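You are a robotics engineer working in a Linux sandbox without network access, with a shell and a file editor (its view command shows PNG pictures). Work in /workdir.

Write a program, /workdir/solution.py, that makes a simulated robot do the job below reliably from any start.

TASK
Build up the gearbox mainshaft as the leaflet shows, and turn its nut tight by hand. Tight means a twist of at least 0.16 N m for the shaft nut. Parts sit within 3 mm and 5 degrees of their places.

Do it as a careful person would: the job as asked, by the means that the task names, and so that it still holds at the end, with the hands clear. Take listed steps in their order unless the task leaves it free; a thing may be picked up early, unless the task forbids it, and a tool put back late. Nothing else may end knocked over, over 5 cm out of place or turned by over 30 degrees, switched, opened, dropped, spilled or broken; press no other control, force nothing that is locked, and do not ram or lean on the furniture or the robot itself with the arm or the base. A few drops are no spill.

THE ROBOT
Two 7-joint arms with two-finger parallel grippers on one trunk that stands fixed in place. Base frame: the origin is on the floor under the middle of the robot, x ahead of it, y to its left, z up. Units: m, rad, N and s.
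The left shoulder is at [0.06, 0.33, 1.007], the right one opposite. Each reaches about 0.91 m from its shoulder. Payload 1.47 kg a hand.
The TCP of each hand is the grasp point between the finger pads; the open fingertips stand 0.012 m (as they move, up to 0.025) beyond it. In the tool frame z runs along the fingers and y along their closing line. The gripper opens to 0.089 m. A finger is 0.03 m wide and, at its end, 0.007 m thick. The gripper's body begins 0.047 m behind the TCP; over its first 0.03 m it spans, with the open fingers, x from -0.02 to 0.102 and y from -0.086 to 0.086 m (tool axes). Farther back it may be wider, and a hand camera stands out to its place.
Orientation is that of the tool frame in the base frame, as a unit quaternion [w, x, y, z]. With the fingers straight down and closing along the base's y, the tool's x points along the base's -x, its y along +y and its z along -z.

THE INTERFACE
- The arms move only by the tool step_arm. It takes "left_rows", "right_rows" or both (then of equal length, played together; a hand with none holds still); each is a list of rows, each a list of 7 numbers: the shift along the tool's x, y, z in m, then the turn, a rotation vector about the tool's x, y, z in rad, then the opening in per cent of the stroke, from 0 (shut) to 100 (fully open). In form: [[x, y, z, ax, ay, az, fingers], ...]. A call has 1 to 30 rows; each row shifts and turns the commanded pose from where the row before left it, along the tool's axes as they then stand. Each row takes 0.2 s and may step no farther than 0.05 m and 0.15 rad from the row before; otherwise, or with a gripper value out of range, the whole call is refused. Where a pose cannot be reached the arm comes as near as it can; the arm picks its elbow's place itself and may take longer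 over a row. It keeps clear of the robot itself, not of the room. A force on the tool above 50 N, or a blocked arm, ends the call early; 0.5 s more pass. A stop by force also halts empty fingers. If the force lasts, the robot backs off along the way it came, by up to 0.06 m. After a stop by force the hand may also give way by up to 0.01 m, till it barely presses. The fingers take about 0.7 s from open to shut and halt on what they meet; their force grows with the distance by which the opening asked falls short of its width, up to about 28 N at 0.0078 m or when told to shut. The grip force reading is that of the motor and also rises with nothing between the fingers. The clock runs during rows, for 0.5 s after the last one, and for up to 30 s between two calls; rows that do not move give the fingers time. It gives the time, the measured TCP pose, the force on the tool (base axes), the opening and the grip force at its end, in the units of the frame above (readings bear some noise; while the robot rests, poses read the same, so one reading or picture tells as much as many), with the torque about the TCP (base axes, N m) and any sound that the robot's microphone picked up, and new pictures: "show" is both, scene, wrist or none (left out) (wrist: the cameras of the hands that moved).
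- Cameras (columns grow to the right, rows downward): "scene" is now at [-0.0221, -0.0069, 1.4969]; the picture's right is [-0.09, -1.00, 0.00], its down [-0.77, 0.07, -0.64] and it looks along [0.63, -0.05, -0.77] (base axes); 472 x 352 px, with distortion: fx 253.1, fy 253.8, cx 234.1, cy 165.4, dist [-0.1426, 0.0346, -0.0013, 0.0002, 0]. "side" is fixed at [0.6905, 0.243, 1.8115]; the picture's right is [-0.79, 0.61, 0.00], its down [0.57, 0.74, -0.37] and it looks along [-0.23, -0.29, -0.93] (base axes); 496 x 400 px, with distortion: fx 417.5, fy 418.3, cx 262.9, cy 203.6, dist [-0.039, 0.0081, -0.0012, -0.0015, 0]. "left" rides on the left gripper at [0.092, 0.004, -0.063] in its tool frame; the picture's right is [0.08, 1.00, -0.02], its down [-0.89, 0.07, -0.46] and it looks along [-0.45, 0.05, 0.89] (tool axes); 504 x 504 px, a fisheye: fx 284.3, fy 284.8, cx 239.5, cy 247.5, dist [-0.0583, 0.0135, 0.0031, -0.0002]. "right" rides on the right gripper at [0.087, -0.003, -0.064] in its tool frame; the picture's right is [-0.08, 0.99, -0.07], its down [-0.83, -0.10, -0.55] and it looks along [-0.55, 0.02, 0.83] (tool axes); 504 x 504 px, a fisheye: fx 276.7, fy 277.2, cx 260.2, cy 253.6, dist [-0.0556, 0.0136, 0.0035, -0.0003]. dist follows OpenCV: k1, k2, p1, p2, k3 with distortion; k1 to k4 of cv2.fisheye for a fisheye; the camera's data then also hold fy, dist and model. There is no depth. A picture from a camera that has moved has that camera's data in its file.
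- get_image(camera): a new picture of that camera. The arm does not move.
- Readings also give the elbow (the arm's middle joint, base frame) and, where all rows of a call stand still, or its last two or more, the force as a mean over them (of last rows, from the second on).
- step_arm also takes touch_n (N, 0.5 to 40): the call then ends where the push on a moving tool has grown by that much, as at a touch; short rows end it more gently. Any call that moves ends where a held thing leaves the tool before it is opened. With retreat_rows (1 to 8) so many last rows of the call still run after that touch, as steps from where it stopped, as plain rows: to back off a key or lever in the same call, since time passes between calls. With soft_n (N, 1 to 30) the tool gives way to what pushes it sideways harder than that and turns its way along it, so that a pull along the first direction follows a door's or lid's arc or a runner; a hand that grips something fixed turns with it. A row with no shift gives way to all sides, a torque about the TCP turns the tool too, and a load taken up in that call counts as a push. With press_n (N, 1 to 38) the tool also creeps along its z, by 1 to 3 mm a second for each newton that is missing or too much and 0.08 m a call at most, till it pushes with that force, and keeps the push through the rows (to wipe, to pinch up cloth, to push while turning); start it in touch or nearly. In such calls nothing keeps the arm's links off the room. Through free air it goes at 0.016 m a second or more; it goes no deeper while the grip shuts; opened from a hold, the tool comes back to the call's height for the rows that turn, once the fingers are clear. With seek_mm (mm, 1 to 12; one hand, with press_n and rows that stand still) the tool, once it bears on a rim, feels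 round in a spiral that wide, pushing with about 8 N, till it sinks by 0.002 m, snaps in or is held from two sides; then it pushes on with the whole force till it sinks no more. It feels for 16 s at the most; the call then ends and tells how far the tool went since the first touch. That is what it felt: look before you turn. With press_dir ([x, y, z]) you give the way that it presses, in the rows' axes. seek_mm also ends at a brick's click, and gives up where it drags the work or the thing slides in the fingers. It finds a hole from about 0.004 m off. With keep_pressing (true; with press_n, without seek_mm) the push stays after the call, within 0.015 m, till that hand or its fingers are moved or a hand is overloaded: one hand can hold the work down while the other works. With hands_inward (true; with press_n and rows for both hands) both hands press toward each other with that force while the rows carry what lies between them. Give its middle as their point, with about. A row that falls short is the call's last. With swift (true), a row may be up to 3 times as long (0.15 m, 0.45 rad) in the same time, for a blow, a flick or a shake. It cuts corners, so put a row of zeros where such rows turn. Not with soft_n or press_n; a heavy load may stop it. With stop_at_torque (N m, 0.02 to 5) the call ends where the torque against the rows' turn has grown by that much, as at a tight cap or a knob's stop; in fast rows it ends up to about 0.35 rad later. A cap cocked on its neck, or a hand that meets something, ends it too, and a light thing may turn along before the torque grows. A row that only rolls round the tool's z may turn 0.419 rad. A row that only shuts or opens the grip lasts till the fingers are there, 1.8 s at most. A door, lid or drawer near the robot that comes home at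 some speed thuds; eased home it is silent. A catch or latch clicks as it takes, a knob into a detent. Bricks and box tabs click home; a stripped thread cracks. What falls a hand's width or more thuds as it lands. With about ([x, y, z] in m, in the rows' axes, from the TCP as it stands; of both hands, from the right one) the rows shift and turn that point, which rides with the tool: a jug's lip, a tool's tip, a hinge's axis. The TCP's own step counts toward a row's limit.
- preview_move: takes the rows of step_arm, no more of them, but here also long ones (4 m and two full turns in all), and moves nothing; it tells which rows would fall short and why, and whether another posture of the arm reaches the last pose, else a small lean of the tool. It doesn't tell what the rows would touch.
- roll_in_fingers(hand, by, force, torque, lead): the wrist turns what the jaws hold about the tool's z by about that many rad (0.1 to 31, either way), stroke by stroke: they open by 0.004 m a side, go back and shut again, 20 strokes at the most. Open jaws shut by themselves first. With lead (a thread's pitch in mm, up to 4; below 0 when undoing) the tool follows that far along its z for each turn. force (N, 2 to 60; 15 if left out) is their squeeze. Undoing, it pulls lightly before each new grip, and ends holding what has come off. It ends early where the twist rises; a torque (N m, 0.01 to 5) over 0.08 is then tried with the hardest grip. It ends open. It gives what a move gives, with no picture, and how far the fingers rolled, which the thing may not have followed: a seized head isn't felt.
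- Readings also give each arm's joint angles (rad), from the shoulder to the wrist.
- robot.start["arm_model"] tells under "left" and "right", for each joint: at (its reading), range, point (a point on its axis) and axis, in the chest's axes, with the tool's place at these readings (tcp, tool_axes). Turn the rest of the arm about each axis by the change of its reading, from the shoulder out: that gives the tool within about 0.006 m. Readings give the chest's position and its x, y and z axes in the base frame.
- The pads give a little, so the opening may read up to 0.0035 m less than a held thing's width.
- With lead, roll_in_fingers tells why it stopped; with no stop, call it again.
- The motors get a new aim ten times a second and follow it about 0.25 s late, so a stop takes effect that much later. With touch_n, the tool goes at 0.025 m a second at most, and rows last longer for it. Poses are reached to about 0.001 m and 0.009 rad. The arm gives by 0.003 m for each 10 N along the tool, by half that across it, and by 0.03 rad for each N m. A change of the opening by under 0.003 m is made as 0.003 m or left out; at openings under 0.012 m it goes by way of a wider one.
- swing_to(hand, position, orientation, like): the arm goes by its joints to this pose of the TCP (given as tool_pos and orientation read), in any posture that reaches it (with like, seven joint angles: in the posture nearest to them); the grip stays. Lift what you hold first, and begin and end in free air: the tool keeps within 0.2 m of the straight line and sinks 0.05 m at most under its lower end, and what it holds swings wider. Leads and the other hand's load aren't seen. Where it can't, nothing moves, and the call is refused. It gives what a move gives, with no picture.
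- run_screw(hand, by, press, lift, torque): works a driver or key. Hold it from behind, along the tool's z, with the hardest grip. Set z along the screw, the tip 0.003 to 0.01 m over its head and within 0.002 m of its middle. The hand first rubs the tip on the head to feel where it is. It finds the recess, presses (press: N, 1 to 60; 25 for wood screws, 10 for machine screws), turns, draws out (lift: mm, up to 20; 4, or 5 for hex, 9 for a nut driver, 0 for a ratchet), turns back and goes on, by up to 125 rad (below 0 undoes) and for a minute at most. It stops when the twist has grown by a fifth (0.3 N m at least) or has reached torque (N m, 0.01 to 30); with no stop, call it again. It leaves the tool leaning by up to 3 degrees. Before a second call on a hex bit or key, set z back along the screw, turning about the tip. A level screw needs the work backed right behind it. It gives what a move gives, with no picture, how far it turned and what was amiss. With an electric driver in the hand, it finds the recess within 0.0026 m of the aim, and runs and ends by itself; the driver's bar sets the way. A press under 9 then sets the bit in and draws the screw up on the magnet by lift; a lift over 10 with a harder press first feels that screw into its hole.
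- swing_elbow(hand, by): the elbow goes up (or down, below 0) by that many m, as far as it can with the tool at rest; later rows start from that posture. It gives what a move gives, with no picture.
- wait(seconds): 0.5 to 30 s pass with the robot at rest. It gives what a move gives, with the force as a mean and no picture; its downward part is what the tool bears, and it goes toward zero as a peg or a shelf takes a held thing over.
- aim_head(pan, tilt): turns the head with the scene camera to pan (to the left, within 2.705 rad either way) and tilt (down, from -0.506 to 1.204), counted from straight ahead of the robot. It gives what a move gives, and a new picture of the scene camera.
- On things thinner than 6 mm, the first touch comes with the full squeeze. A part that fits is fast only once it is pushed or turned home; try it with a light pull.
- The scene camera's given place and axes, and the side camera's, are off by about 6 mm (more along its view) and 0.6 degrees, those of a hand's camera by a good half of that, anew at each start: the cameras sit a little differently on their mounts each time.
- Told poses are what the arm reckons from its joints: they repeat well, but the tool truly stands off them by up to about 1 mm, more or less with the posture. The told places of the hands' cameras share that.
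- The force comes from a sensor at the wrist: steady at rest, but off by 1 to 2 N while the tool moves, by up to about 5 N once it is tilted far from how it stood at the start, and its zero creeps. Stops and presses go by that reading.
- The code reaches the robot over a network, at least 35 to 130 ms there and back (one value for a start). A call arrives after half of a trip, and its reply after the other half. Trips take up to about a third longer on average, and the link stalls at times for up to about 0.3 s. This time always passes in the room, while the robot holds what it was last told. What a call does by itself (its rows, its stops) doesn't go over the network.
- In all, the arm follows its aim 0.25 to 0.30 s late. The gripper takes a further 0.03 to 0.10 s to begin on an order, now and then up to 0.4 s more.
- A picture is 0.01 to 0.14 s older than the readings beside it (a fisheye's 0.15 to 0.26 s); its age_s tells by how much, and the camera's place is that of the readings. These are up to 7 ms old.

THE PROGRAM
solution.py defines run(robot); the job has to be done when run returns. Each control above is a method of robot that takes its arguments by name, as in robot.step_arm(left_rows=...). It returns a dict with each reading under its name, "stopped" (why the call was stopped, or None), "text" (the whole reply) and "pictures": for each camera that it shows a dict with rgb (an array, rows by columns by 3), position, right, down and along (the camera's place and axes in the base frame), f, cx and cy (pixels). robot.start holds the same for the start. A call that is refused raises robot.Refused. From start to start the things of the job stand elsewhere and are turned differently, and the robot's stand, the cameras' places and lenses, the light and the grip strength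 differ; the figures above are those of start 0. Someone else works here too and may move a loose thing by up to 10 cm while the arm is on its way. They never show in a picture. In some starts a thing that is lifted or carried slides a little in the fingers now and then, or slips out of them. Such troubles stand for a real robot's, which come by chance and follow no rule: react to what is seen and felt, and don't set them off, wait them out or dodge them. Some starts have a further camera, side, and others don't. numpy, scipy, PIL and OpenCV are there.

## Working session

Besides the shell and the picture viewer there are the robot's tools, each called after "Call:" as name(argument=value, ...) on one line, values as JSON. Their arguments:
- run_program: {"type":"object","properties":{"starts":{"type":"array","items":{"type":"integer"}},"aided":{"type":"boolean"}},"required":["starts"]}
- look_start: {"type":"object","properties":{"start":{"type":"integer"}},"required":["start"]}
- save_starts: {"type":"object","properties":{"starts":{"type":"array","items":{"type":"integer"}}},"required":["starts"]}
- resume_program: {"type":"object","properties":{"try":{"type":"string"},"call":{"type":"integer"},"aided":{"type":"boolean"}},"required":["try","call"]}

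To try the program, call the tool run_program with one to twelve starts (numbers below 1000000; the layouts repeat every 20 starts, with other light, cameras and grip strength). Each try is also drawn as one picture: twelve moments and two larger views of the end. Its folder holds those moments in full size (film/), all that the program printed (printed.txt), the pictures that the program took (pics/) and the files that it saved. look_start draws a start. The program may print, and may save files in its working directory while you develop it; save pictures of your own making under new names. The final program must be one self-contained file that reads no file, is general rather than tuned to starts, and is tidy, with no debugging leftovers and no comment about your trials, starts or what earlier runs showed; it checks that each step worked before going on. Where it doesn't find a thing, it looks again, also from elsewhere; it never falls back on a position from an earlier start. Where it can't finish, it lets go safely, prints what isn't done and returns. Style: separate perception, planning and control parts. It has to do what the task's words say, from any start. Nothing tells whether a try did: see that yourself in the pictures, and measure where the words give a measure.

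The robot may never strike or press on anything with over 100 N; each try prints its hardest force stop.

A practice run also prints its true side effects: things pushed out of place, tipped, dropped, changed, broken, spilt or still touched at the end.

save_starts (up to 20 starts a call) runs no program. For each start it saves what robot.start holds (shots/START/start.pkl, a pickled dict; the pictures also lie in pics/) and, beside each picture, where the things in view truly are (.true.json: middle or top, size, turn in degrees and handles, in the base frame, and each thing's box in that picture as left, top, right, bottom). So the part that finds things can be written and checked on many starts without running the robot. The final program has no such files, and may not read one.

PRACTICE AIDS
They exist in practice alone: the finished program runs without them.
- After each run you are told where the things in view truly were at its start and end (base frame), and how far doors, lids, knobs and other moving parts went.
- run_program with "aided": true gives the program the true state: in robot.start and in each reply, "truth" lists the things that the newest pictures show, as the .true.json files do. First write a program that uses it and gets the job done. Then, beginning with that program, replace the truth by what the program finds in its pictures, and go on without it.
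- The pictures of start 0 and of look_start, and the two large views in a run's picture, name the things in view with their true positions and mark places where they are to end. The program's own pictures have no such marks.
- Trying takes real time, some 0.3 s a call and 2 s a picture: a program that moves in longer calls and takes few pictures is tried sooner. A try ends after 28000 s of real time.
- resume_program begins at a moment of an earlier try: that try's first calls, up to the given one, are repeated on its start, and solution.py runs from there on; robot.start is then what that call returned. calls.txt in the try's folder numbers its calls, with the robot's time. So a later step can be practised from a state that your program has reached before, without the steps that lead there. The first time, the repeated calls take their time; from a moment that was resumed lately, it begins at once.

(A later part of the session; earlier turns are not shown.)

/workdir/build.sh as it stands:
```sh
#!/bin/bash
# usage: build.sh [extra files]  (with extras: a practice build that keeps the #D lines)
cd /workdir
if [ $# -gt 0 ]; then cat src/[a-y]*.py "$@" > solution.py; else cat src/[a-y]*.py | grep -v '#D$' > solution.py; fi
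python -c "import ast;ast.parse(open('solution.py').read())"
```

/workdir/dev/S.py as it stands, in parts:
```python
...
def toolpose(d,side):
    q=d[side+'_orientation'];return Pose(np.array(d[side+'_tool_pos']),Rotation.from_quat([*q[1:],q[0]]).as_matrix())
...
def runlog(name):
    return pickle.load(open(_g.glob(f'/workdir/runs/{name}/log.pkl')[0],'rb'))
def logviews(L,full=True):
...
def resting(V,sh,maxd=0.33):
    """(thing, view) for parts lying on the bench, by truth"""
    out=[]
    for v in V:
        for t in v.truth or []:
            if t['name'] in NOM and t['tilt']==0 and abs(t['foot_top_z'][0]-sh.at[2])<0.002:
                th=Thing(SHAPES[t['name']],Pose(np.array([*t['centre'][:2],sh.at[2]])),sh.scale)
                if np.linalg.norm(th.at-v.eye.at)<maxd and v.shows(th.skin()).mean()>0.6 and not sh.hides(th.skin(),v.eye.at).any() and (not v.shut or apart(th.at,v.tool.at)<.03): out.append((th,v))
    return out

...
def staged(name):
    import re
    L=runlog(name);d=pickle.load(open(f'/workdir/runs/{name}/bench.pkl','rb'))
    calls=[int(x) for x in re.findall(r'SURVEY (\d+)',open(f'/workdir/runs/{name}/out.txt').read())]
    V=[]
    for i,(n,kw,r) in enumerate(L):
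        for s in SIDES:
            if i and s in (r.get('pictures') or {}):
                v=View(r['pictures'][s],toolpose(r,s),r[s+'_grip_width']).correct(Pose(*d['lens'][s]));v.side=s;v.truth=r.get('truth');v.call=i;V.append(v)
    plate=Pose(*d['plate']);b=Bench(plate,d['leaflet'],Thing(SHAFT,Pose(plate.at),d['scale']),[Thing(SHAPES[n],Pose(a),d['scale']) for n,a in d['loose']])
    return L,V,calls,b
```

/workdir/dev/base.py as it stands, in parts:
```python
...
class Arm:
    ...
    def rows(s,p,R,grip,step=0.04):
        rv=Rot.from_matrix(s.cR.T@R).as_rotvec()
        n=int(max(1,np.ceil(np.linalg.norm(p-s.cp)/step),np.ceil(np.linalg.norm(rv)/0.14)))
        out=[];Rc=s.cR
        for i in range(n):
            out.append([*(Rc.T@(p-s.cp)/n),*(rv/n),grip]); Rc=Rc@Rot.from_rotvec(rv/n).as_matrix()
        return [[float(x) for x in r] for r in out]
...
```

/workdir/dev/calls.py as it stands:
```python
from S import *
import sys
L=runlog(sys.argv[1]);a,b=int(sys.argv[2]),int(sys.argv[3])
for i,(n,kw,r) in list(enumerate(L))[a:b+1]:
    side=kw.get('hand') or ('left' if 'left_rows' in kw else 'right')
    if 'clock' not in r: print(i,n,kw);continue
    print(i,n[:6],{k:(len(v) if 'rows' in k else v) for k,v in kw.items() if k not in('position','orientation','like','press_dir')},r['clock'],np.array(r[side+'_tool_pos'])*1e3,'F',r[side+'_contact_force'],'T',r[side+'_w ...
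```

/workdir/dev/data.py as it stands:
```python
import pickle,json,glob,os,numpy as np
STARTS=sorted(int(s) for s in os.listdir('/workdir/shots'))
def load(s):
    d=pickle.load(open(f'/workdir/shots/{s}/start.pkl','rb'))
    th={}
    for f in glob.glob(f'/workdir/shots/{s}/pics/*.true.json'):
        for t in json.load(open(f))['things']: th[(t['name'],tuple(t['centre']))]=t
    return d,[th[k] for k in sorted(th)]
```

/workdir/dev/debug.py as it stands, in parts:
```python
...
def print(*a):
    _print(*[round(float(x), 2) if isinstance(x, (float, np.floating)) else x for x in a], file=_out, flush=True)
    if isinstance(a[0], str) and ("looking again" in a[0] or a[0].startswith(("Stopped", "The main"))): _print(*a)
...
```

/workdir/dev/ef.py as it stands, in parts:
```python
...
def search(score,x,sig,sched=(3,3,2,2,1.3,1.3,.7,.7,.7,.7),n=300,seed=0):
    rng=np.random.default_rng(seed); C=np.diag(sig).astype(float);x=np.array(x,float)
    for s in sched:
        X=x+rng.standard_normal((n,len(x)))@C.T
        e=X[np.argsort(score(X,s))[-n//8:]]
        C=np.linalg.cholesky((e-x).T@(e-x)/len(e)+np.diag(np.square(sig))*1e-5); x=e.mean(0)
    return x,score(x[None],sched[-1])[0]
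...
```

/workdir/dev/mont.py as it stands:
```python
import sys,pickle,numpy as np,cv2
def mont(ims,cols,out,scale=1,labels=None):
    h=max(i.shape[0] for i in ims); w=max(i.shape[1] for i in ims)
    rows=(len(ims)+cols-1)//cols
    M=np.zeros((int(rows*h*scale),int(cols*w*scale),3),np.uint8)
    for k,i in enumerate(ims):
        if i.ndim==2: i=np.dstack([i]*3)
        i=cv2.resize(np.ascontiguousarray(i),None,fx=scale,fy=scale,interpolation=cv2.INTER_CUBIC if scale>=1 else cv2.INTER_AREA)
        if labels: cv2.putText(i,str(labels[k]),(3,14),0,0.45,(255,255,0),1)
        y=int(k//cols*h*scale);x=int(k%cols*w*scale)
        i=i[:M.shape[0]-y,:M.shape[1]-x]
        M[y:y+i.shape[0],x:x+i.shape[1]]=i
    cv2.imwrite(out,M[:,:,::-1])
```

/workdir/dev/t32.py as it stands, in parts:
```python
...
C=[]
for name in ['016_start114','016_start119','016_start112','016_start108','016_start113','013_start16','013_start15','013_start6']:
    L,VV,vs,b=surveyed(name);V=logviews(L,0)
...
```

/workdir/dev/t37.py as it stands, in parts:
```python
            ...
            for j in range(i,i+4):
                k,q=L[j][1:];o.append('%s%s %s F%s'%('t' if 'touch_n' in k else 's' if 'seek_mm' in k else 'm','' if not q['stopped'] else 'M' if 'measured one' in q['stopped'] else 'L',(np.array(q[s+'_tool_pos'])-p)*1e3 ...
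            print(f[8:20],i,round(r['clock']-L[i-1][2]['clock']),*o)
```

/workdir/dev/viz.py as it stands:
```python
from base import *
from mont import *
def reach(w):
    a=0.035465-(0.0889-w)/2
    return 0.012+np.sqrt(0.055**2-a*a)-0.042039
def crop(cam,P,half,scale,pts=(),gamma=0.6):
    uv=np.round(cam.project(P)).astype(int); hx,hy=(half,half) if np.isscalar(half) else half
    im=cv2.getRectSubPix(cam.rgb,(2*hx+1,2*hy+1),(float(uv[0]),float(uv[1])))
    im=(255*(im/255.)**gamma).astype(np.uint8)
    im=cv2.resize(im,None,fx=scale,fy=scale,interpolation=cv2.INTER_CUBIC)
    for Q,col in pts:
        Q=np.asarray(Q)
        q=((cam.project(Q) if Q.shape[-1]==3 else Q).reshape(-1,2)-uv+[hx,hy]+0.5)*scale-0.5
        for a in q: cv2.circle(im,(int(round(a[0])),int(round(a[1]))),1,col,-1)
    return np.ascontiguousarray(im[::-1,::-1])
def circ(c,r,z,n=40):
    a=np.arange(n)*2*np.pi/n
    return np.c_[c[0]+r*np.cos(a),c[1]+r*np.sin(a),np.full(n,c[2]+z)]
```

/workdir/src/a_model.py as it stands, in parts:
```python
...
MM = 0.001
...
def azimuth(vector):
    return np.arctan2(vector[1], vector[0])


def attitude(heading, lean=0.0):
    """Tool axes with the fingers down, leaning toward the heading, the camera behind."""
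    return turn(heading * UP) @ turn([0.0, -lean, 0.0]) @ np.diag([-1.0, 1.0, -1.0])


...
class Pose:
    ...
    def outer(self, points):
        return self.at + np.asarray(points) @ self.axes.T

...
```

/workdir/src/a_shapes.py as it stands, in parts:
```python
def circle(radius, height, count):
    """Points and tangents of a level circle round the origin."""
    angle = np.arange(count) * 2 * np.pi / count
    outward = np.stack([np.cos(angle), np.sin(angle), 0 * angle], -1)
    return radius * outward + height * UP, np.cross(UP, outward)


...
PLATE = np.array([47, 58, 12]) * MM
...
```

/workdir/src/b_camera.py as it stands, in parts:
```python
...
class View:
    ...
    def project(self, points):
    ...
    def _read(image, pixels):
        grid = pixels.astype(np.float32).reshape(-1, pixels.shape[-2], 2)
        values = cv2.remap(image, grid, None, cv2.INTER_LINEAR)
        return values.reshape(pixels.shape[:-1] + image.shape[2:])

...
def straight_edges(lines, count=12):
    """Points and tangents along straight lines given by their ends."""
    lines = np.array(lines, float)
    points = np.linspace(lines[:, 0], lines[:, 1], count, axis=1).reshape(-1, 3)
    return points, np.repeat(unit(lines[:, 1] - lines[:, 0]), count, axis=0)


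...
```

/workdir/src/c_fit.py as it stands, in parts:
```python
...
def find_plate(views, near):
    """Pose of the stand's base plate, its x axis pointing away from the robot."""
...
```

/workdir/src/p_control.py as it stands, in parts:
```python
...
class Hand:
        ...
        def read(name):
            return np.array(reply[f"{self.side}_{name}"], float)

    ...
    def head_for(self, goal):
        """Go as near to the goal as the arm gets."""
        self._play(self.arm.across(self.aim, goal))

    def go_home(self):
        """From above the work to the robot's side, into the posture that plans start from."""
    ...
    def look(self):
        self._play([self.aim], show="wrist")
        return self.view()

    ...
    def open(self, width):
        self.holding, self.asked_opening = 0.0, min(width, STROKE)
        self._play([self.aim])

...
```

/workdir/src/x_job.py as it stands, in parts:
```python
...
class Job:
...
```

```bash
cd /workdir/runs; sed -n '1,/===== large gear/p' 025_start212/out.txt | cut -c1-150 | sed 's/np.float64//g;s/  */ /g'; echo ...; sed -n '/===== synchro ring/,/===== medium/p' 025_start212/out.txt | sed 's/np.float64//g;s/  */ /g' | grep -vE "free|stock|near|stopped in" | cut -c1-130
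```

```text
bench [490. -97.4 747.7] 1.01 0.62 [747.5 747.9 747.5 748.1 747.6 746.1 747.6 747.1 747.2 746.1]
bench [490.3 -97.4 748. ] 1.02 0.64 [748.4 748.5 748. 748.6 748.3 746.8 748.5 747.5 747.9 748.4]
shaft [490.3 -97.4 748.3] 1.01 {'left': array([0. , 0.1, 0.2]), 'right': array([-0. , 0. , -0.4])} 10
===== large bearing right 0.63 0.52 -1.22 cost 1.24 call 32
 near[34] TRUE [ 0.7 0.2 -0.2] 0 | [-0.3 1. -0. ] like 0.75 0.1
 near[36] TRUE [ 0.8 0.1 -0.2] 0 | [-0.2 -0. -0. ] like 0.65 0.07
 shut[40] TRUE [-0.1 0.6 -0.2] 0 | w -0.14 inhand [ 3.6 1.1 -0.5] [-0.1 -0.3] 0.47
 [41 96s] stopped in row 6 (right hand): the held thing left the tool; the commanded pose is now the measured one 
large bearing: it slipped out of the fingers; looking again
stock 10 of 10
===== large bearing right 0.63 0.52 -1.22 cost 1.24 call 72
 near[74] TRUE [ 0.2 -0.1 -0.2] 0 | [-0.6 0.3 -0. ] like 0.78 0.05
 near[76] TRUE [-0. -0.2 -0.2] 0 | [ 0.1 0.2 -0. ] like 0.64 0.22
 shut[80] TRUE [ 0.5 0.7 -0.2] 0 | w -0.74 inhand [ 7.6 -0.3 -1.4] [-0.6 -1.6] 0.49
 over[84] TRUE [ 0.3 0.2 -5.6] 3 | inhand [-0.3 0. -5.3] [-0.3 3.6] 0.58 shaft [0.9 0.5 0. ] 0.46
 gap 45.5 F [0.1 0.6 0.2]
 gap 22.4 F [ 1. 1.9 -0.6]
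 gap 6.6 F [ 0.5 0.5 -0.3]
 gap 5.6 F [-0.2 0.8 0.8]
 [93 210s] stopped in row 2 (right hand): it sank and bears again, or is held from two sides; the commanded pose is now t 
 seek 5.1 F [ 0.2 -0.2 1.8]
 wiggle 4.1 F [0.2 0.3 1.3]
 gap 4.2 F [0.3 0.1 1.8]
 seek 3.4 F [0.8 0.2 1.9]
 wiggle 2.9 F [0.1 0.1 1.5]
 end [-0.6 0.2 2.9]
 seat[104] TRUE [-0.4 -0.1 -0.8] 0 | [-0. -0. -0.8] tilt 0.82 0.62 0.62
large bearing: it may not be home; looking again
 threaded? [-0. -0.1 -0.6] 0.66 [(0.59), (0.6), 0.66, (0.59), (0.61), (0.59)]
stock 10 of 10
===== large gear right 0.63 -1.75 -1.75 cost 1.31 call 135
...
===== synchro ring right 0.63 1.92 -2.79 cost 1.25 call 158
 shut[166] TRUE [ 0.6 -0.1 0. ] 0 | w 0.16 inhand [ 2.2 -0.3 -0.7] [-0.2 1.6] 0.58
 [168] ['heard: thud']
 [170] ['heard: thud, thud']
synchro ring: it slipped out of the fingers; looking again
 threaded? [ 0.3 0.1 -7.4] 0.3 [0.3, 0.3, (0.25), (0.17), 0.3, 0.3]
 threaded? [ 0.3 0.1 -7.4] 0.3 [0.3, 0.3, (0.25), (0.17), 0.3, 0.3]
synchro ring: it is out of reach; looking again
 threaded? [ 0.7 -0.8 -8. ] 0.33 [(0.33), (0.31), (0.3), (0.25), 0.33, 0.33]
 threaded? [ 0.7 -0.8 -8. ] 0.33 [(0.33), (0.31), (0.3), (0.25), 0.33, 0.33]
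synchro ring: it is out of reach; looking again
 threaded? [ 0.6 -0.2 -7.7] 0.34 [0.34, 0.34, (0.31), (0.22), 0.34, 0.34]
 threaded? [ 0.6 -0.2 -7.7] 0.34 [0.34, 0.34, (0.31), (0.22), 0.34, 0.34]
synchro ring: it is out of reach; looking again
 threaded? [ 0.4 -0.1 -7.9] 0.35 [0.35, 0.35, (0.32), (0.25), 0.35, 0.35]
 threaded? [ 0.4 -0.1 -7.9] 0.35 [0.35, 0.35, (0.32), (0.25), 0.35, 0.35]
synchro ring: it is out of reach; looking again
 threaded? [ 0.8 -0.7 -8.2] 0.37 [0.37, (0.35), 0.37, (0.26), 0.37, 0.37]
===== synchro hub right 0.63 -1.92 -1.4 cost 0.89 call 386
 shut[394] w -0.42 inhand [-0.8 -0.3 -0.5] [-0.9 0.8] 0.38
 over[398] inhand [-1.5 -0.2 0.4] [-0.5 -0.3] 0.39 shaft [ 0.6 0.3 -0. ] 0.59
 gap -0.3 F [ 0.2 -0.1 2.6]
 wiggle -0.6 F [0.3 0.1 2.4]
 end [-1.6 0.7 -0.6]
 seat[405] [-0. -0. -0.5] tilt 1.05 0.42 0.42
===== synchro ring left 0.63 -1.75 -2.09 cost 1.29 call 409
 shut[417] w -0.14 inhand [ 1.2 -0.4 -0.5] [0.2 1.7] 0.61
 over[421] inhand [ 2. -0.1 -0.1] [0.2 0.9] 0.61 shaft [ 1. -0. -0.] 0.54
 gap -0.8 F [0.3 0.2 0.7]
 seek -1.4 F [ 0.7 -3. 1. ]
 wiggle -1.8 F [ 0.5 -2.7 1.3]
 end [-1.8 -0.2 -1.8]
 seat[429] [-0. 0. -1.8] tilt 1.08 0.44 0.44
===== medium gear right 0.0 -0.52 -0.52 cost 0.42 call 433
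```

```bash
cd /workdir/runs; head -n 3 025_start236/out.txt; grep -m1 -A4 "===== small gear" 025_start236/out.txt | cut -c1-150; n=$(grep -m1 "===== small gear" 025_start236/out.txt | awk '{print $NF}'); cd ../dev; python calls.py 025_start236 $((n+3)) $((n+7)) j | cut -c1-250;  grep -B16 "may not be home" ../runs/025_start236/out.txt | sed 's/  */ /g' | cut -c1-120
```

```text
bench [ 579.6 -133.3  731.1] 1.0 0.39 [735.6 735.  732.5 732.2 734.6 728.3 735.7 732.5 735.9 734.9]
bench [ 579.2 -132.8  734.7] 0.99 0.54 [735.1 734.5 734.  733.5 734.5 734.3 736.8 734.5 736.2 734.4]
shaft [ 579.2 -132.8  734.5] 0.99 {'left': array([ 0.2, -0.2,  0.7]), 'right': array([-0.2, -0.1, -0.5])} 10
===== small gear right 0.0 1.4 -1.22 cost 0.94  call 281
    near[283] TRUE [0.1 0.5 1.2] 0 | [-1.7  1.3 -0. ] like 0.64 0.11
    near[285] TRUE [-0.4  0.3  1.3] 0 | [-0.1  0.5 -0. ] like 0.63 0.16
small gear: the fingers met something; looking again
stock 3 of 3
284 step_a {'right_rows': 2} 632.3 [ 556.7 -210.6  794.1] F [0.9, 0.0, 0.3] T [0.01, 0.11, 0.0] w 0.0584 [-0.49  0.53  0.76  2.05 -0.53  0.76  2.35] 
285 step_a {'right_rows': 1, 'show': 'wrist'} 633.2 [ 556.4 -210.6  793.6] F [0.6, -0.3, 0.1] T [0.03, 0.09, 0.01] w 0.0581 [-0.49  0.53  0.76  2.05 -0.53  0.76  2.35] 
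286 step_a {'right_rows': 1} 634.1 [ 556.5 -210.6  793.7] F [0.6, -0.3, 0.0] T [0.04, 0.08, 0.01] w 0.0581 [-0.49  0.53  0.76  2.05 -0.53  0.76  2.35] 
287 step_a {'right_rows': 7, 'touch_n': 4.0} 636.2 [ 556.3 -210.2  765.5] F [0.4, -0.3, 1.0] T [0.06, 0.04, 0.01] w 0.0584 [-0.45  0.58  0.7   2.05 -0.57  0.71  2.37] stopped in row 7 (right hand): the force on the tool changed by as
288 step_a {'right_rows': 7} 638.3 [ 556.7 -211.8  950.4] F [0.8, -0.1, 0.0] T [0.01, 0.12, 0.01] w 0.0584 [-0.61  0.24  0.92  1.9  -0.21  1.11  2.13] 
 end [ 0.6 0.3 -3.5]
 seat[108] TRUE [-1.4 -0. 0.5] 0 | [-0. -0. 0.] tilt 2.0 0.51 0.51
===== synchro hub right 0.63 -1.4 -0.7 cost 0.82 call 112
 near[114] TRUE [-0.2 -0.4 1.1] 0 | [-0. -0.4 -0. ] like 0.56 0.21
 near[116] TRUE [-0.1 -0.5 1.1] 0 | [ 0.1 0.1 -0. ] like 0.46 0.54
 shut[120] TRUE [-1. 0.6 1.1] 0 | w -0.97 inhand [-0.8 -0.4 -0.3] [0.1 2.1] 0.42
 over[124] TRUE [-1. 0.2 -3.5] 1 | inhand [-1. 0.1 -3.9] [ 0.4 -1.7] 0.44 shaft [ 1. -0.2 0. ] 0.47
 gap 4.5 F [-0.3 -0.2 1.3]
 gap 4.4 F [-0.1 -0.1 1.1]
 seek 3.9 F [0.1 0. 2. ]
 wiggle 3.8 F [-0.1 0.1 1.8]
 gap 3.8 F [-0.2 -0.4 1.8]
 seek 3.7 F [ 0. -0.4 1.6]
 wiggle 3.4 F [ 0.4 -0.2 1.8]
 end [0.4 0.2 3.4]
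 seat[140] TRUE [-0.6 0.6 0.8] 0 | [-0. -0. -0.8] tilt 0.6 0.48 0.48
synchro hub: it may not be home; looking again
```

```bash
cd /workdir/dev; cat > t50.py <<'E'
import glob,re,collections
C=collections.defaultdict(lambda:[0,0,0]);rows=[]
for f in sorted(glob.glob('../runs/01[6-9]_*/out.txt')+glob.glob('../runs/02*/out.txt')):
    B=open(f).read().split('===== ')[1:];ev=[]
    for b in B:
        if 'shut[' not in b: continue
        n=' '.join(b.split()[:2]);lean=b.split()[3]
        m=re.search(r'over\[\d+\] TRUE \[(.*?)\]',b);dz=float(m.group(1).split()[2]) if m else 0
        ev.append((n,lean,'slipped out' in b,dz<-3,dz))
    if any(e[2] or e[3] for e in ev):
        rows.append(f.split('/')[2].replace('_start',':')+' '+''.join(('R' if 'ring' in e[0] and 'bear' not in e[0] else 'X') if e[2] else str(min(9,round(-e[4]))) if e[3] else 'r' if e[0]=='synchro ring' else '.' for e in ev))
        for n,l,s,d,_ in ev: c=C[n];c[0]+=1;c[1]+=s;c[2]+=d
print(' | '.join(rows));print(dict(C))
E
python t50.py; grep -h "threaded?" ../runs/02*/out.txt | sed 's/np.float64//g;s/[()]//g' | awk -F'[][]' '{split($2,a," "); if(a[3]>-4) print}' | head -n 12
cat > t51.py <<'E'
from S import *
L=runlog('025_start236');V=logviews(L);vs=V[2:14];pl=find_plate(vs,np.array([.579,-.133,.746]));print(pl.at*1e3,np.degrees(azimuth(pl.axes[:,0])))
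pl=Pose(np.array([.5792,-.1328,.7345]),pl.axes)
pts=pl.outer(straight_edges(np.array([[(1,1,1),(1,-1,1)],[(1,-1,1),(-1,-1,1)],[(-1,-1,1),(-1,1,1)],[(-1,1,1),(1,1,1)]])*PLATE*[1,1,.6],30)[0])
ims=[]
for v in [vs[9],[v for v in V if v.call==283][0],[v for v in V if v.call==285][0]]:
    im=v.rgb.copy()
    for p in v.project(pts): cv2.circle(im,(int(p[0]),int(p[1])),1,(255,0,0),-1)
    ims.append(im)
cv2.imwrite('o.png',np.hstack(ims)[...,::-1])
E
python t51.py
```

```text
016:114 X.X.r.r.X.XX... | 019:201 ..rXX.rr..... | 019:202 ..r.r..X...X. | 019:203 3..rr..r..X..X. | 019:207 X.XX.Rr.RRr..... | 019:211 X..rr.r..... | 022:108 r..X. | 022:112 rrX.. | 022:2 R..... | 023:2 X.X.Rr..rrX.X...X..X. | 024:108 ...X.rr..rr..X...X.X. | 025:205 ..r.r...X.. | 025:212 X6.R.r..... | 025:215 .4r.r...... | 025:216 ..Rr.Rr..... | 025:219 ..r.r.X..4X. | 025:236 ..r4Rr..
{'large bearing': [24, 6, 2], 'large gear': [23, 6, 1], 'synchro ring': [45, 9, 0], 'synchro hub': [20, 2, 1], 'medium gear': [18, 1, 0], 'bronze spacer': [20, 5, 0], 'small gear': [19, 3, 0], 'small bearing': [16, 3, 1], 'shaft nut': [22, 5, 0]}
    threaded? [ 1.   0.4 -2.2] 0.26 [-0.01, 0.17, 0.01, 0.09, 0.17, 0.15]
    threaded? [ 0.7 -0.2 -2.7] 0.26 [0.1, -0.03, -0.02, 0.04, 0.06, -0.01]
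    threaded? [-0.8  0.1  9.3] 0.22 [np.float320.13, np.float320.13, np.float320.12, np.float320.12, np.float320.13, np.float320.13]
    threaded? [ 0.6  1.6 11.5] 0.22 [np.float320.12, np.float320.14, np.float320.17, np.float320.12, np.float320.17, 0.15]
    threaded? [ 1.9  2.1 -2.1] 0.11 [-0.26, -0.3, -0.27, -0.31, -0.43, -0.27]
    threaded? [ 0.3 -0.8 -1.8] 0.6 [0.6, 0.6, 0.6, 0.6, 0.6, 0.6]
    threaded? [ 0.2 -0.5 -2.8] 0.27 [0.11, 0.04, -0.04, 0.11, 0.05, 0.12]
    threaded? [ 0.2 -0.5 -2.8] 0.27 [0.11, 0.04, -0.04, 0.11, 0.05, 0.12]
    threaded? [-0.4 -1.1  8.6] 0.2 [np.float320.11, np.float320.12, np.float320.11, np.float320.11, np.float320.11, np.float320.12]
    threaded? [-0.4 -1.1  8.6] 0.2 [np.float320.11, np.float320.12, np.float320.11, np.float320.11, np.float320.11, np.float320.12]
    threaded? [ 0.6 -0.4 10.8] 0.24 [np.float320.13, np.float320.16, np.float320.18, np.float320.13, np.float320.14, np.float320.17]
    threaded? [ 0.6 -0.4 10.8] 0.24 [np.float320.13, np.float320.16, np.float320.18, np.float320.13, np.float320.14, np.float320.17]
[ 578. -132.  746.] -7.001267433166504
```

View /workdir/dev/o.png

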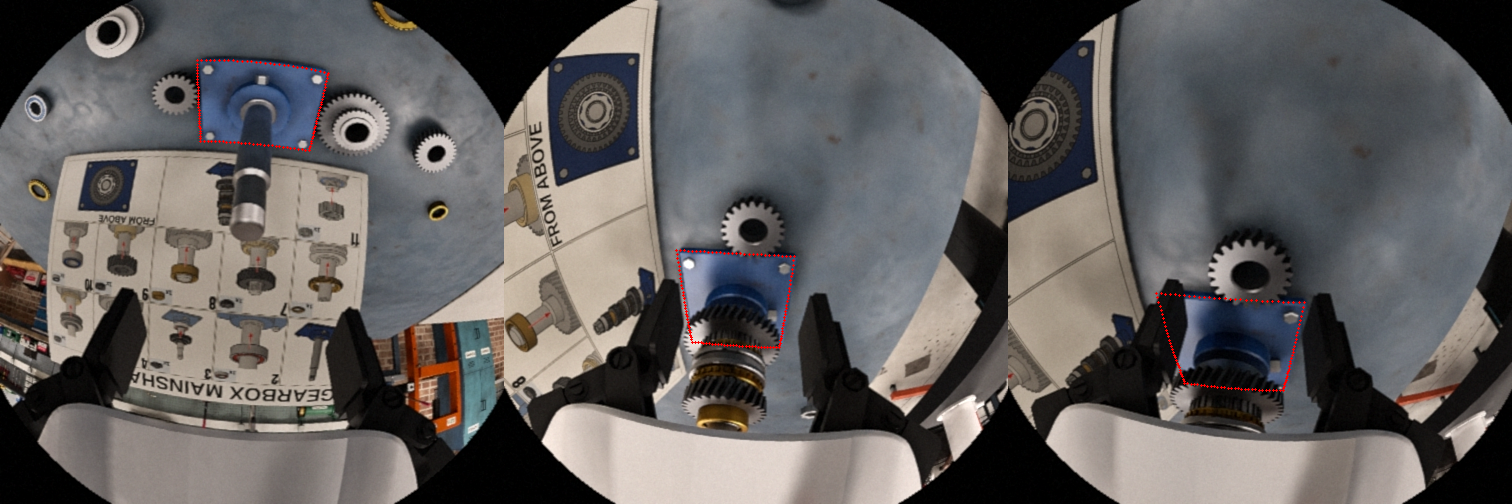

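```bash
cd /workdir/dev; cat > t52.py <<'E'
from S import *
import re
for name in ('025_start236','025_start216','013_start16'):
    try: out=open(f'/workdir/runs/{name}/out.txt').read()
    except: continue
    L=runlog(name)
    for m in re.finditer(r'===== small gear (\w+) (.*) call (\d+)',out):
        s=m.group(1);i=next(i for i in range(int(m.group(3)),len(L)) if L[i][1].get('touch_n'))
        a,b=L[i-1][2],L[i][2];P=toolpose(b,s);t=[t for t in L[i-2][2]['truth'] if t['name']=='small gear'][0]
        print(name[9:],m.group(2),P.at*1e3,'dF',np.subtract(b[s+'_contact_force'],a[s+'_contact_force']),'dT',np.subtract(b[s+'_wrist_torque'],a[s+'_wrist_torque']),(b['stopped'] or '')[:16],len(L[i][1][s+'_rows']),t['foot_top_z'])
E
python t52.py; ls ../runs/025_start236/film
```

```text
236 0.0 1.4 -1.22 cost 0.94  [ 556.3 -210.2  765.5] dF [-0.2  0.   1. ] dT [ 0.02 -0.04  0.  ] stopped in row 7 7 [0.735, 0.749]
236 0.0 1.4 -1.22 cost 1.03  [ 556.9 -210.9  765.7] dF [-0.1 -0.4  0.4] dT [ 0.06 -0.01  0.02] stopped in row 8 8 [0.735, 0.749]
236 0.0 1.4 -1.22 cost 0.97  [ 556.3 -210.7  765.6] dF [ 0.  -0.1 -0.1] dT [ 0.02  0.   -0.01] stopped in row 7 7 [0.735, 0.749]
236 0.0 1.4 -1.22 cost 0.96  [ 556.2 -211.4  764.9] dF [ 0.  -0.2 -0.1] dT [-0.02 -0.01  0.  ] stopped in row 7 7 [0.735, 0.749]
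236 0.0 1.4 -1.22 cost 0.98  [ 556.6 -211.3  765.8] dF [ 0.  -0.4  0.3] dT [ 0.06  0.   -0.01] stopped in row 8 8 [0.735, 0.749]
236 0.0 1.4 -1.22 cost 0.96  [ 556.7 -210.4  765.4] dF [-0.2 -0.1  0.4] dT [ 0.03 -0.01  0.01] stopped in row 7 7 [0.735, 0.749]
236 0.0 1.4 -1.22 cost 0.97  [ 556.9 -210.8  765.9] dF [-0.1  0.   0.5] dT [0.02 0.   0.01] stopped in row 7 7 [0.735, 0.749]
236 0.0 1.4 -1.22 cost 0.96  [ 557.  -212.1  765.5] dF [ 0.2 -0.3  0.4] dT [0.04 0.04 0.  ] stopped in row 8 8 [0.735, 0.749]
236 0.0 1.4 -1.22 cost 0.96  [ 556.5 -211.1  765.5] dF [-0.2  0.   0.1] dT [ 0.01 -0.02  0.  ] stopped in row 7 7 [0.735, 0.749]
236 0.0 1.4 -1.22 cost 0.98  [ 555.8 -211.1  765.4] dF [ 0.1 -0.1  0.3] dT [ 0.03  0.02 -0.01] stopped in row 8 8 [0.735, 0.749]
216 0.0 1.4 -1.22 cost 1.08  [ 558.8 -210.   768.3] dF [0.  0.1 0.9] dT [ 0.04 -0.05 -0.02] stopped in row 8 8 [0.735, 0.749]
216 0.0 1.4 -1.22 cost 1.12  [ 558.  -210.1  768.8] dF [ 0.  -0.1  0.2] dT [0.01 0.   0.  ] stopped in row 7 7 [0.735, 0.749]
216 0.0 1.4 -1.22 cost 1.08  [ 558.4 -210.1  768.1] dF [0.5 0.3 0.9] dT [-0.01  0.05 -0.01] stopped in row 7 7 [0.735, 0.749]
216 0.0 1.4 -1.22 cost 1.09  [ 558.4 -209.9  768.4] dF [-0.3 -0.4  1.2] dT [ 0.08 -0.04  0.01] stopped in row 8 8 [0.735, 0.749]
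216 0.0 1.4 -1.22 cost 1.07  [ 558.1 -210.4  762.8] dF [-0.2  0.  -0.2] dT [-0.01 -0.02  0.  ]  8 [0.735, 0.749]
16 0.0 1.4 -1.22 [ 555.8 -211.1  760. ] dF [ 0.1 -0.1  0.2] dT [ 0.02  0.01 -0.01]  8 [0.735, 0.749]
00_0s.png
01_43s.png
02_94s.png
03_150s.png
04_220s.png
05_330s.png
06_456s.png
07_636s.png
08_833s.png
09_1028s.png
10_1203s.png
11_1350s.png
```

View /workdir/runs/025_start236/film/07_636s.png

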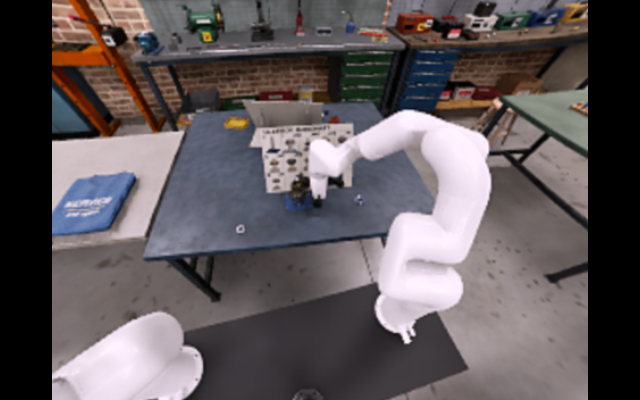

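```bash
cd /workdir; cat > solution.py <<'E'
import numpy as np
def run(robot):
    f=100*0.0586/0.089
    def go(dz,n,**k):
        r=robot.step_arm(right_rows=[[0,0,dz,0,0,0,f]]*n,**k)
        print(dz,n,k,np.round(np.array(r['right_tool_pos'])*1e3,1),r['right_contact_force'],r['right_wrist_torque'],r['right_grip_width'],(r['stopped'] or '')[:130]);return r['right_tool_pos'][2]
    z=go(0.005,5)
    for i in range(9): z=go(0.001,1)
    z=go(-0.005,7)
    z=go(0.005,7,touch_n=4.0)
    z=go(z-0.7937,1)
    z=go(0.003,11,touch_n=4.0)
E
```

```text
(no output)
```

Call:
resume_program(try="025_start236", call=286)

```text
start 236: the program ran to its end; ended at 651 s after 14 calls; force stops 0; side effects: gs second is still touched; picture: runs/026_start236/film.png
truly, at the start (base frame, m): large bearing middle [0.444, -0.483, 0.742], turned 141.0 degrees; large gear middle [0.595, -0.039, 0.748], turned -81.0 degrees; synchro hub middle [0.47, -0.254, 0.747], turned -115.0 degrees; medium gear middle [0.606, 0.063, 0.746], turned -61.0 degrees; bronze spacer middle [0.713, 0.127, 0.741], turned 97.0 degrees; small gear middle [0.556, -0.211, 0.742], turned 79.0 degrees; small bearing middle [0.517, -0.397, 0.741], turned -116.0 degrees; synchro ring middle [0.456, -0.01, 0.739], turned -115.0 degrees; synchro ring middle [0.657, -0.507, 0.739], turned -134.0 degrees; shaft nut middle [0.492, 0.124, 0.742], turned 120.0 degrees; mainshaft leaflet middle [0.725, -0.215, 0.859], turned -98.0 degrees
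truly, at the end (base frame, m): large bearing middle [0.579, -0.133, 0.771], turned -130.0 degrees; large gear middle [0.579, -0.132, 0.791], turned -46.0 degrees; synchro hub middle [0.579, -0.133, 0.815], turned -73.0 degrees; medium gear middle [0.579, -0.133, 0.837], turned -73.0 degrees; bronze spacer middle [0.579, -0.133, 0.853], turned 66.0 degrees; small gear middle [0.556, -0.211, 0.742], turned 79.0 degrees; small bearing middle [0.517, -0.397, 0.741], turned -116.0 degrees; synchro ring middle [0.579, -0.133, 0.803], turned -122.0 degrees; synchro ring middle [0.579, -0.133, 0.827], turned -76.0 degrees; shaft nut middle [0.492, 0.124, 0.742], turned 120.0 degrees; mainshaft leaflet middle [0.725, -0.215, 0.859], turned -98.0 degrees
0.005 5 {} [ 556.9 -211.   769.4] [0.6, -0.3, 0.1] [0.03, 0.07, 0.01] 0.0584 
0.001 1 {} [ 556.  -210.6  768.3] [0.6, -0.3, 0.1] [0.04, 0.08, 0.01] 0.0584 
0.001 1 {} [ 556.2 -210.8  767.3] [0.6, -0.2, 0.4] [0.03, 0.08, 0.01] 0.0584 
0.001 1 {} [ 556.4 -210.7  766.2] [0.5, -0.3, 0.2] [0.04, 0.07, 0.0] 0.0581 
0.001 1 {} [ 556.5 -210.7  765.7] [0.5, -0.2, 0.9] [0.06, 0.05, 0.0] 0.0584 
0.001 1 {} [ 556.7 -210.5  765.6] [0.5, -0.2, 2.4] [0.13, 0.01, 0.01] 0.0584 
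0.001 1 {} [ 557.  -210.3  765.3] [-0.5, -0.3, 4.4] [0.24, -0.1, 0.06] 0.0584 
0.001 1 {} [ 557.  -210.2  765. ] [-0.7, 0.0, 6.3] [0.32, -0.1, 0.08] 0.0584 
0.001 1 {} [ 557.  -210.1  764.8] [-0.3, -0.5, 7.8] [0.46, -0.11, 0.07] 0.0584 
0.001 1 {} [ 557.5 -209.7  764.4] [-1.3, -1.1, 9.6] [0.62, -0.19, 0.09] 0.0584 
-0.005 7 {} [ 556.8 -210.6  795.1] [0.8, -0.3, 0.1] [0.04, 0.1, 0.0] 0.0584 
0.005 7 {'touch_n': 4.0} [ 556.3 -210.1  765.7] [0.2, -0.1, 1.4] [0.08, 0.01, 0.04] 0.0584 stopped in row 7 (right hand): the force on the tool changed by as much as was asked; the commanded pose now lies on the row's lin
-0.027999999999999914 1 {} [ 555.6 -211.6  793.9] [1.1, -0.3, -0.1] [0.04, 0.15, 0.0] 0.0581 
0.003 11 {'touch_n': 4.0} [ 557.  -210.4  765.7] [0.7, -0.3, 0.2] [0.06, 0.08, 0.01] 0.0584 stopped in row 11 (right hand): the force on the tool changed by as much as was asked; the commanded pose now lies on the row's li
```

```bash
cd /workdir; cat > dev/stage4.py <<'E'

def run(robot):
    job = Job(robot); l, r = job.hands["left"], job.hands["right"]
    l.go_home(); r.go_home()
    l.head_for(Pose(np.array([0.42, 0.12, 1.08]), attitude(-1.57, 1.1)))
    ims = []
    for h in (0.0, -1.57, 1.57):
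        r.head_for(Pose(np.array([0.42, -0.10, 0.93]), attitude(h, 0.0)))
        v = l.look(); im = cv2.resize(v.rgb, None, fx=2, fy=2, interpolation=cv2.INTER_CUBIC)
        for a in range(-80, 81, 20):
            for z in range(-160, 1, 20):
                p = v.project(r.pose.outer(np.array([[a, 0, z] if h == 0 else [0, a, z]]) * MM))[0] * 2
                cv2.circle(im, (int(p[0]), int(p[1])), 2, (255, 0, 0) if a and z else (0, 200, 0), -1)
        ims.append(im[150:850, 220:780])
    cv2.imwrite("hand.png", np.hstack(ims)[..., ::-1])
E
./build.sh dev/stage4.py
```

```text
(no output)
```

Call:
run_program(starts=[236], aided=true)

```text
start 236: the program ran to its end; ended at 40 s after 12 calls; force stops 0; side effects: none; picture: runs/027_start236/film.png
truly, at the start (base frame, m): large bearing middle [0.444, -0.483, 0.742], turned 141.0 degrees; large gear middle [0.595, -0.039, 0.748], turned -81.0 degrees; synchro hub middle [0.47, -0.254, 0.747], turned -115.0 degrees; medium gear middle [0.606, 0.063, 0.746], turned -61.0 degrees; bronze spacer middle [0.713, 0.127, 0.741], turned 97.0 degrees; small gear middle [0.556, -0.211, 0.742], turned 79.0 degrees; small bearing middle [0.517, -0.397, 0.741], turned -116.0 degrees; synchro ring middle [0.456, -0.01, 0.739], turned -115.0 degrees; synchro ring middle [0.657, -0.507, 0.739], turned -134.0 degrees; shaft nut middle [0.492, 0.124, 0.742], turned 120.0 degrees; mainshaft leaflet middle [0.725, -0.215, 0.859], turned -98.0 degrees
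truly, at the end (base frame, m): large bearing middle [0.444, -0.483, 0.742], turned 141.0 degrees; large gear middle [0.595, -0.039, 0.748], turned -81.0 degrees; synchro hub middle [0.47, -0.254, 0.747], turned -115.0 degrees; medium gear middle [0.606, 0.063, 0.746], turned -61.0 degrees; bronze spacer middle [0.713, 0.127, 0.741], turned 97.0 degrees; small gear middle [0.556, -0.211, 0.742], turned 79.0 degrees; small bearing middle [0.517, -0.397, 0.741], turned -116.0 degrees; synchro ring middle [0.456, -0.01, 0.739], turned -115.0 degrees; synchro ring middle [0.657, -0.507, 0.739], turned -134.0 degrees; shaft nut middle [0.492, 0.124, 0.742], turned 120.0 degrees; mainshaft leaflet middle [0.725, -0.215, 0.859], turned -98.0 degrees
```

View /workdir/runs/027_start236/hand.png

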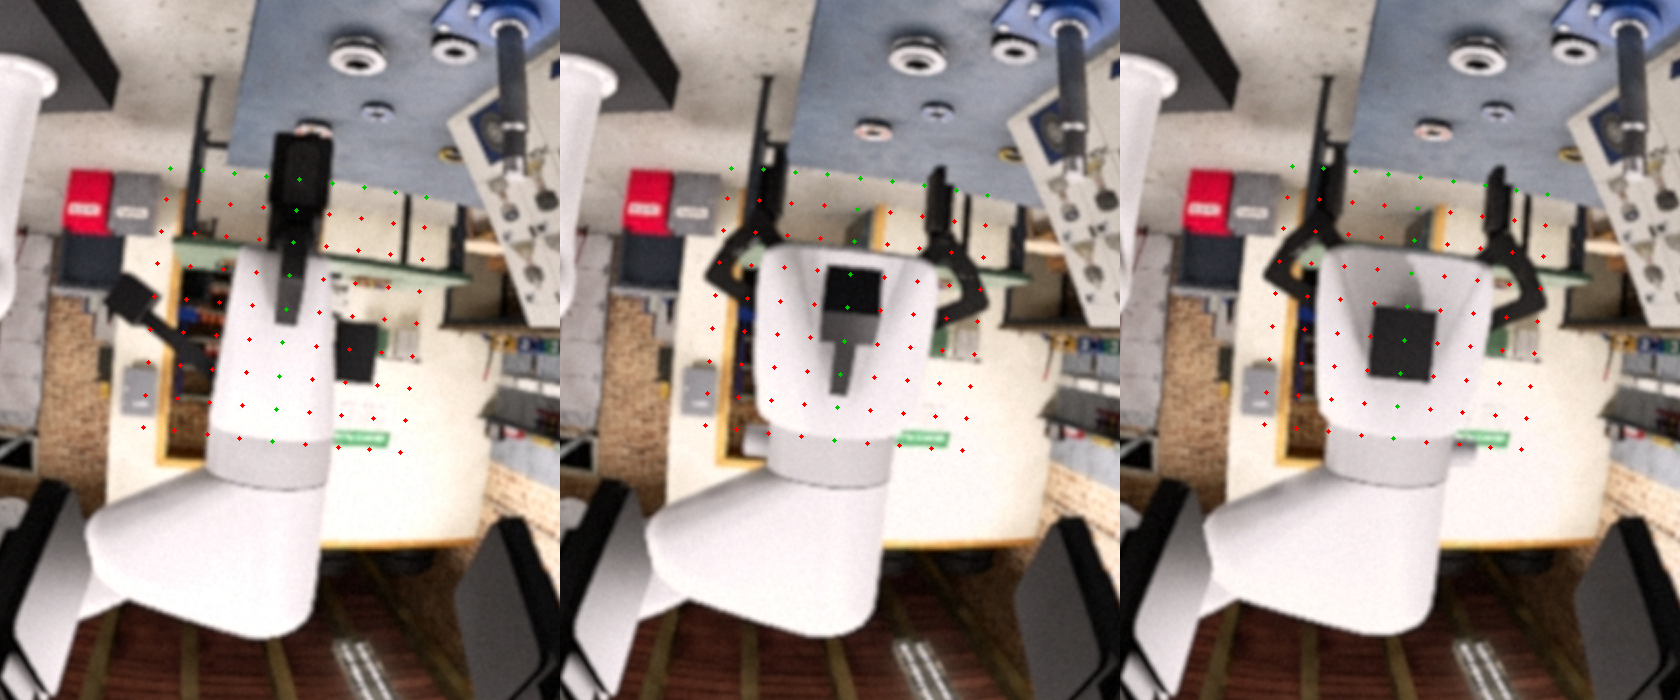

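```bash
cd /workdir; cat > dev/stage4.py <<'E'

def run(robot):
    job = Job(robot); ims = []
    for a_, b_, s in (("left", "right", 1), ("right", "left", -1)):
      l, r = job.hands[a_], job.hands[b_]
      l.go_home(); r.go_home()
      l.head_for(Pose(np.array([0.42, 0.12 * s, 1.08]), attitude(-1.57 * s, 1.1)))
      for h in (0.0,):
        r.head_for(Pose(np.array([0.42, -0.10 * s, 0.95]), attitude(h, 0.0)))
        v = l.look(); z, x = np.mgrid[-200:20:0.8, -130:130:0.8]
        im = v._read(v.rgb, v.project(r.pose.outer(np.stack([x, 0 * x, z], -1) * MM)))
        im[::25, 12::25] = (255, 0, 0); im[1::25, 12::25] = (255, 0, 0); im[::25, 13::25] = (255, 0, 0)
        ims.append(im)
    cv2.imwrite("hand.png", np.hstack(ims)[..., ::-1])
E
./build.sh dev/stage4.py
```

```text
(no output)
```

Call:
run_program(starts=[216,16,0,205,212], aided=true)

```text
start 216: the program ran to its end; ended at 50 s after 13 calls; force stops 0; side effects: none; picture: runs/028_start216/film.png
truly, at the start (base frame, m): large bearing middle [0.444, -0.483, 0.742], turned 141.0 degrees; large gear middle [0.595, -0.039, 0.748], turned -81.0 degrees; synchro hub middle [0.47, -0.254, 0.747], turned -115.0 degrees; medium gear middle [0.606, 0.063, 0.746], turned -61.0 degrees; bronze spacer middle [0.713, 0.127, 0.741], turned 97.0 degrees; small gear middle [0.556, -0.211, 0.742], turned 79.0 degrees; small bearing middle [0.517, -0.397, 0.741], turned -116.0 degrees; synchro ring middle [0.456, -0.01, 0.739], turned -115.0 degrees; synchro ring middle [0.657, -0.507, 0.739], turned -134.0 degrees; shaft nut middle [0.492, 0.124, 0.742], turned 120.0 degrees
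truly, at the end (base frame, m): large bearing middle [0.444, -0.483, 0.742], turned 141.0 degrees; large gear middle [0.595, -0.039, 0.748], turned -81.0 degrees; synchro hub middle [0.47, -0.254, 0.747], turned -115.0 degrees; medium gear middle [0.606, 0.063, 0.746], turned -61.0 degrees; bronze spacer middle [0.713, 0.127, 0.741], turned 97.0 degrees; small gear middle [0.556, -0.211, 0.742], turned 79.0 degrees; small bearing middle [0.517, -0.397, 0.741], turned -116.0 degrees; synchro ring middle [0.456, -0.01, 0.739], turned -115.0 degrees; synchro ring middle [0.657, -0.507, 0.739], turned -134.0 degrees; shaft nut middle [0.492, 0.124, 0.742], turned 120.0 degrees; mainshaft leaflet middle [0.725, -0.215, 0.859], turned -98.0 degrees

start 16: the program ran to its end; ended at 51 s after 13 calls; force stops 0; side effects: none; picture: runs/028_start16/film.png
truly, at the start (base frame, m): large bearing middle [0.444, -0.483, 0.742], turned 141.0 degrees; large gear middle [0.595, -0.039, 0.748], turned -81.0 degrees; synchro hub middle [0.47, -0.254, 0.747], turned -115.0 degrees; medium gear middle [0.606, 0.063, 0.746], turned -61.0 degrees; bronze spacer middle [0.713, 0.127, 0.741], turned 97.0 degrees; small gear middle [0.556, -0.211, 0.742], turned 79.0 degrees; small bearing middle [0.517, -0.397, 0.741], turned -116.0 degrees; synchro ring middle [0.456, -0.01, 0.739], turned -115.0 degrees; synchro ring middle [0.657, -0.507, 0.739], turned -134.0 degrees; shaft nut middle [0.492, 0.124, 0.742], turned 120.0 degrees
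truly, at the end (base frame, m): large bearing middle [0.444, -0.483, 0.742], turned 141.0 degrees; large gear middle [0.595, -0.039, 0.748], turned -81.0 degrees; synchro hub middle [0.47, -0.254, 0.747], turned -115.0 degrees; medium gear middle [0.606, 0.063, 0.746], turned -61.0 degrees; bronze spacer middle [0.713, 0.127, 0.741], turned 97.0 degrees; small gear middle [0.556, -0.211, 0.742], turned 79.0 degrees; small bearing middle [0.517, -0.397, 0.741], turned -116.0 degrees; synchro ring middle [0.456, -0.01, 0.739], turned -115.0 degrees; synchro ring middle [0.657, -0.507, 0.739], turned -134.0 degrees; shaft nut middle [0.492, 0.124, 0.742], turned 120.0 degrees; mainshaft leaflet middle [0.725, -0.215, 0.859], turned -98.0 degrees

start 0: the program ran to its end; ended at 43 s after 12 calls; force stops 0; side effects: none; picture: runs/028_start0/film.png
truly, at the start (base frame, m): large bearing middle [0.573, 0.292, 0.748], turned 165.0 degrees; large gear middle [0.566, -0.267, 0.754], turned 69.0 degrees; synchro hub middle [0.524, -0.015, 0.753], turned 173.0 degrees; medium gear middle [0.642, -0.419, 0.752], turned 76.0 degrees; bronze spacer middle [0.57, 0.058, 0.747], turned 49.0 degrees; small gear middle [0.453, 0.114, 0.748], turned 10.0 degrees; small bearing middle [0.66, -0.205, 0.747], turned 107.0 degrees; synchro ring middle [0.486, -0.131, 0.745], turned 129.0 degrees; synchro ring middle [0.643, -0.309, 0.745], turned -148.0 degrees; shaft nut middle [0.726, 0.189, 0.748], turned -156.0 degrees
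truly, at the end (base frame, m): large bearing middle [0.573, 0.292, 0.748], turned 165.0 degrees; large gear middle [0.566, -0.267, 0.754], turned 69.0 degrees; synchro hub middle [0.524, -0.015, 0.753], turned 173.0 degrees; medium gear middle [0.642, -0.419, 0.752], turned 76.0 degrees; bronze spacer middle [0.57, 0.058, 0.747], turned 49.0 degrees; small gear middle [0.453, 0.114, 0.748], turned 10.0 degrees; small bearing middle [0.66, -0.205, 0.747], turned 107.0 degrees; synchro ring middle [0.486, -0.131, 0.745], turned 129.0 degrees; synchro ring middle [0.643, -0.309, 0.745], turned -148.0 degrees; shaft nut middle [0.726, 0.189, 0.748], turned -156.0 degrees

start 205: the program ran to its end; ended at 43 s after 12 calls; force stops 0; side effects: none; picture: runs/028_start205/film.png
truly, at the start (base frame, m): large bearing middle [0.447, 0.251, 0.749], turned -162.0 degrees; large gear middle [0.408, 0.085, 0.754], turned -100.0 degrees; synchro hub middle [0.403, -0.054, 0.754], turned 130.0 degrees; medium gear middle [0.435, -0.156, 0.753], turned 15.0 degrees; bronze spacer middle [0.322, 0.426, 0.748], turned 15.0 degrees; small gear middle [0.492, -0.082, 0.749], turned -35.0 degrees; small bearing middle [0.335, 0.054, 0.748], turned 108.0 degrees; synchro ring middle [0.589, -0.27, 0.746], turned 168.0 degrees; synchro ring middle [0.495, -0.365, 0.746], turned 100.0 degrees; shaft nut middle [0.609, -0.18, 0.748], turned 97.0 degrees
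truly, at the end (base frame, m): large bearing middle [0.447, 0.251, 0.749], turned -162.0 degrees; large gear middle [0.408, 0.085, 0.754], turned -100.0 degrees; synchro hub middle [0.403, -0.054, 0.754], turned 130.0 degrees; medium gear middle [0.435, -0.156, 0.753], turned 15.0 degrees; bronze spacer middle [0.322, 0.426, 0.748], turned 15.0 degrees; small gear middle [0.492, -0.082, 0.749], turned -35.0 degrees; small bearing middle [0.335, 0.054, 0.748], turned 108.0 degrees; synchro ring middle [0.589, -0.27, 0.746], turned 168.0 degrees; synchro ring middle [0.495, -0.365, 0.746], turned 100.0 degrees; shaft nut middle [0.609, -0.18, 0.748], turned 97.0 degrees; mainshaft leaflet middle [0.72, 0.034, 0.874], turned -74.0 degrees

start 212: the program ran to its end; ended at 46 s after 12 calls; force stops 0; side effects: none; picture: runs/028_start212/film.png
truly, at the start (base frame, m): large bearing middle [0.485, 0.162, 0.755], turned -98.0 degrees; large gear middle [0.368, -0.238, 0.76], turned -63.0 degrees; synchro hub middle [0.544, -0.397, 0.76], turned 85.0 degrees; medium gear middle [0.363, 0.004, 0.758], turned 90.0 degrees; bronze spacer middle [0.445, 0.033, 0.754], turned -56.0 degrees; small gear middle [0.518, 0.081, 0.755], turned 72.0 degrees; small bearing middle [0.377, -0.066, 0.754], turned 54.0 degrees; synchro ring middle [0.554, -0.176, 0.752], turned 110.0 degrees; synchro ring middle [0.704, 0.192, 0.752], turned 109.0 degrees; shaft nut middle [0.449, -0.322, 0.754], turned -138.0 degrees
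truly, at the end (base frame, m): large bearing middle [0.485, 0.162, 0.755], turned -98.0 degrees; large gear middle [0.368, -0.238, 0.76], turned -63.0 degrees; synchro hub middle [0.544, -0.397, 0.76], turned 85.0 degrees; medium gear middle [0.363, 0.004, 0.758], turned 90.0 degrees; bronze spacer middle [0.445, 0.033, 0.754], turned -56.0 degrees; small gear middle [0.518, 0.081, 0.755], turned 72.0 degrees; small bearing middle [0.377, -0.066, 0.754], turned 54.0 degrees; synchro ring middle [0.554, -0.176, 0.752], turned 110.0 degrees; synchro ring middle [0.704, 0.192, 0.752], turned 109.0 degrees; shaft nut middle [0.449, -0.322, 0.754], turned -138.0 degrees; mainshaft leaflet middle [0.714, -0.084, 0.88], turned -87.0 degrees
```

```bash
cd /workdir; python -c "
import cv2,numpy as np
I=[cv2.imread('runs/028_start%d/hand.png'%s) for s in (216,16,0,205,212,212)]
cv2.imwrite('dev/o.png',np.vstack([np.hstack(I[i:i+2]) for i in (0,2,4)]))"
```

```text
(no output)
```

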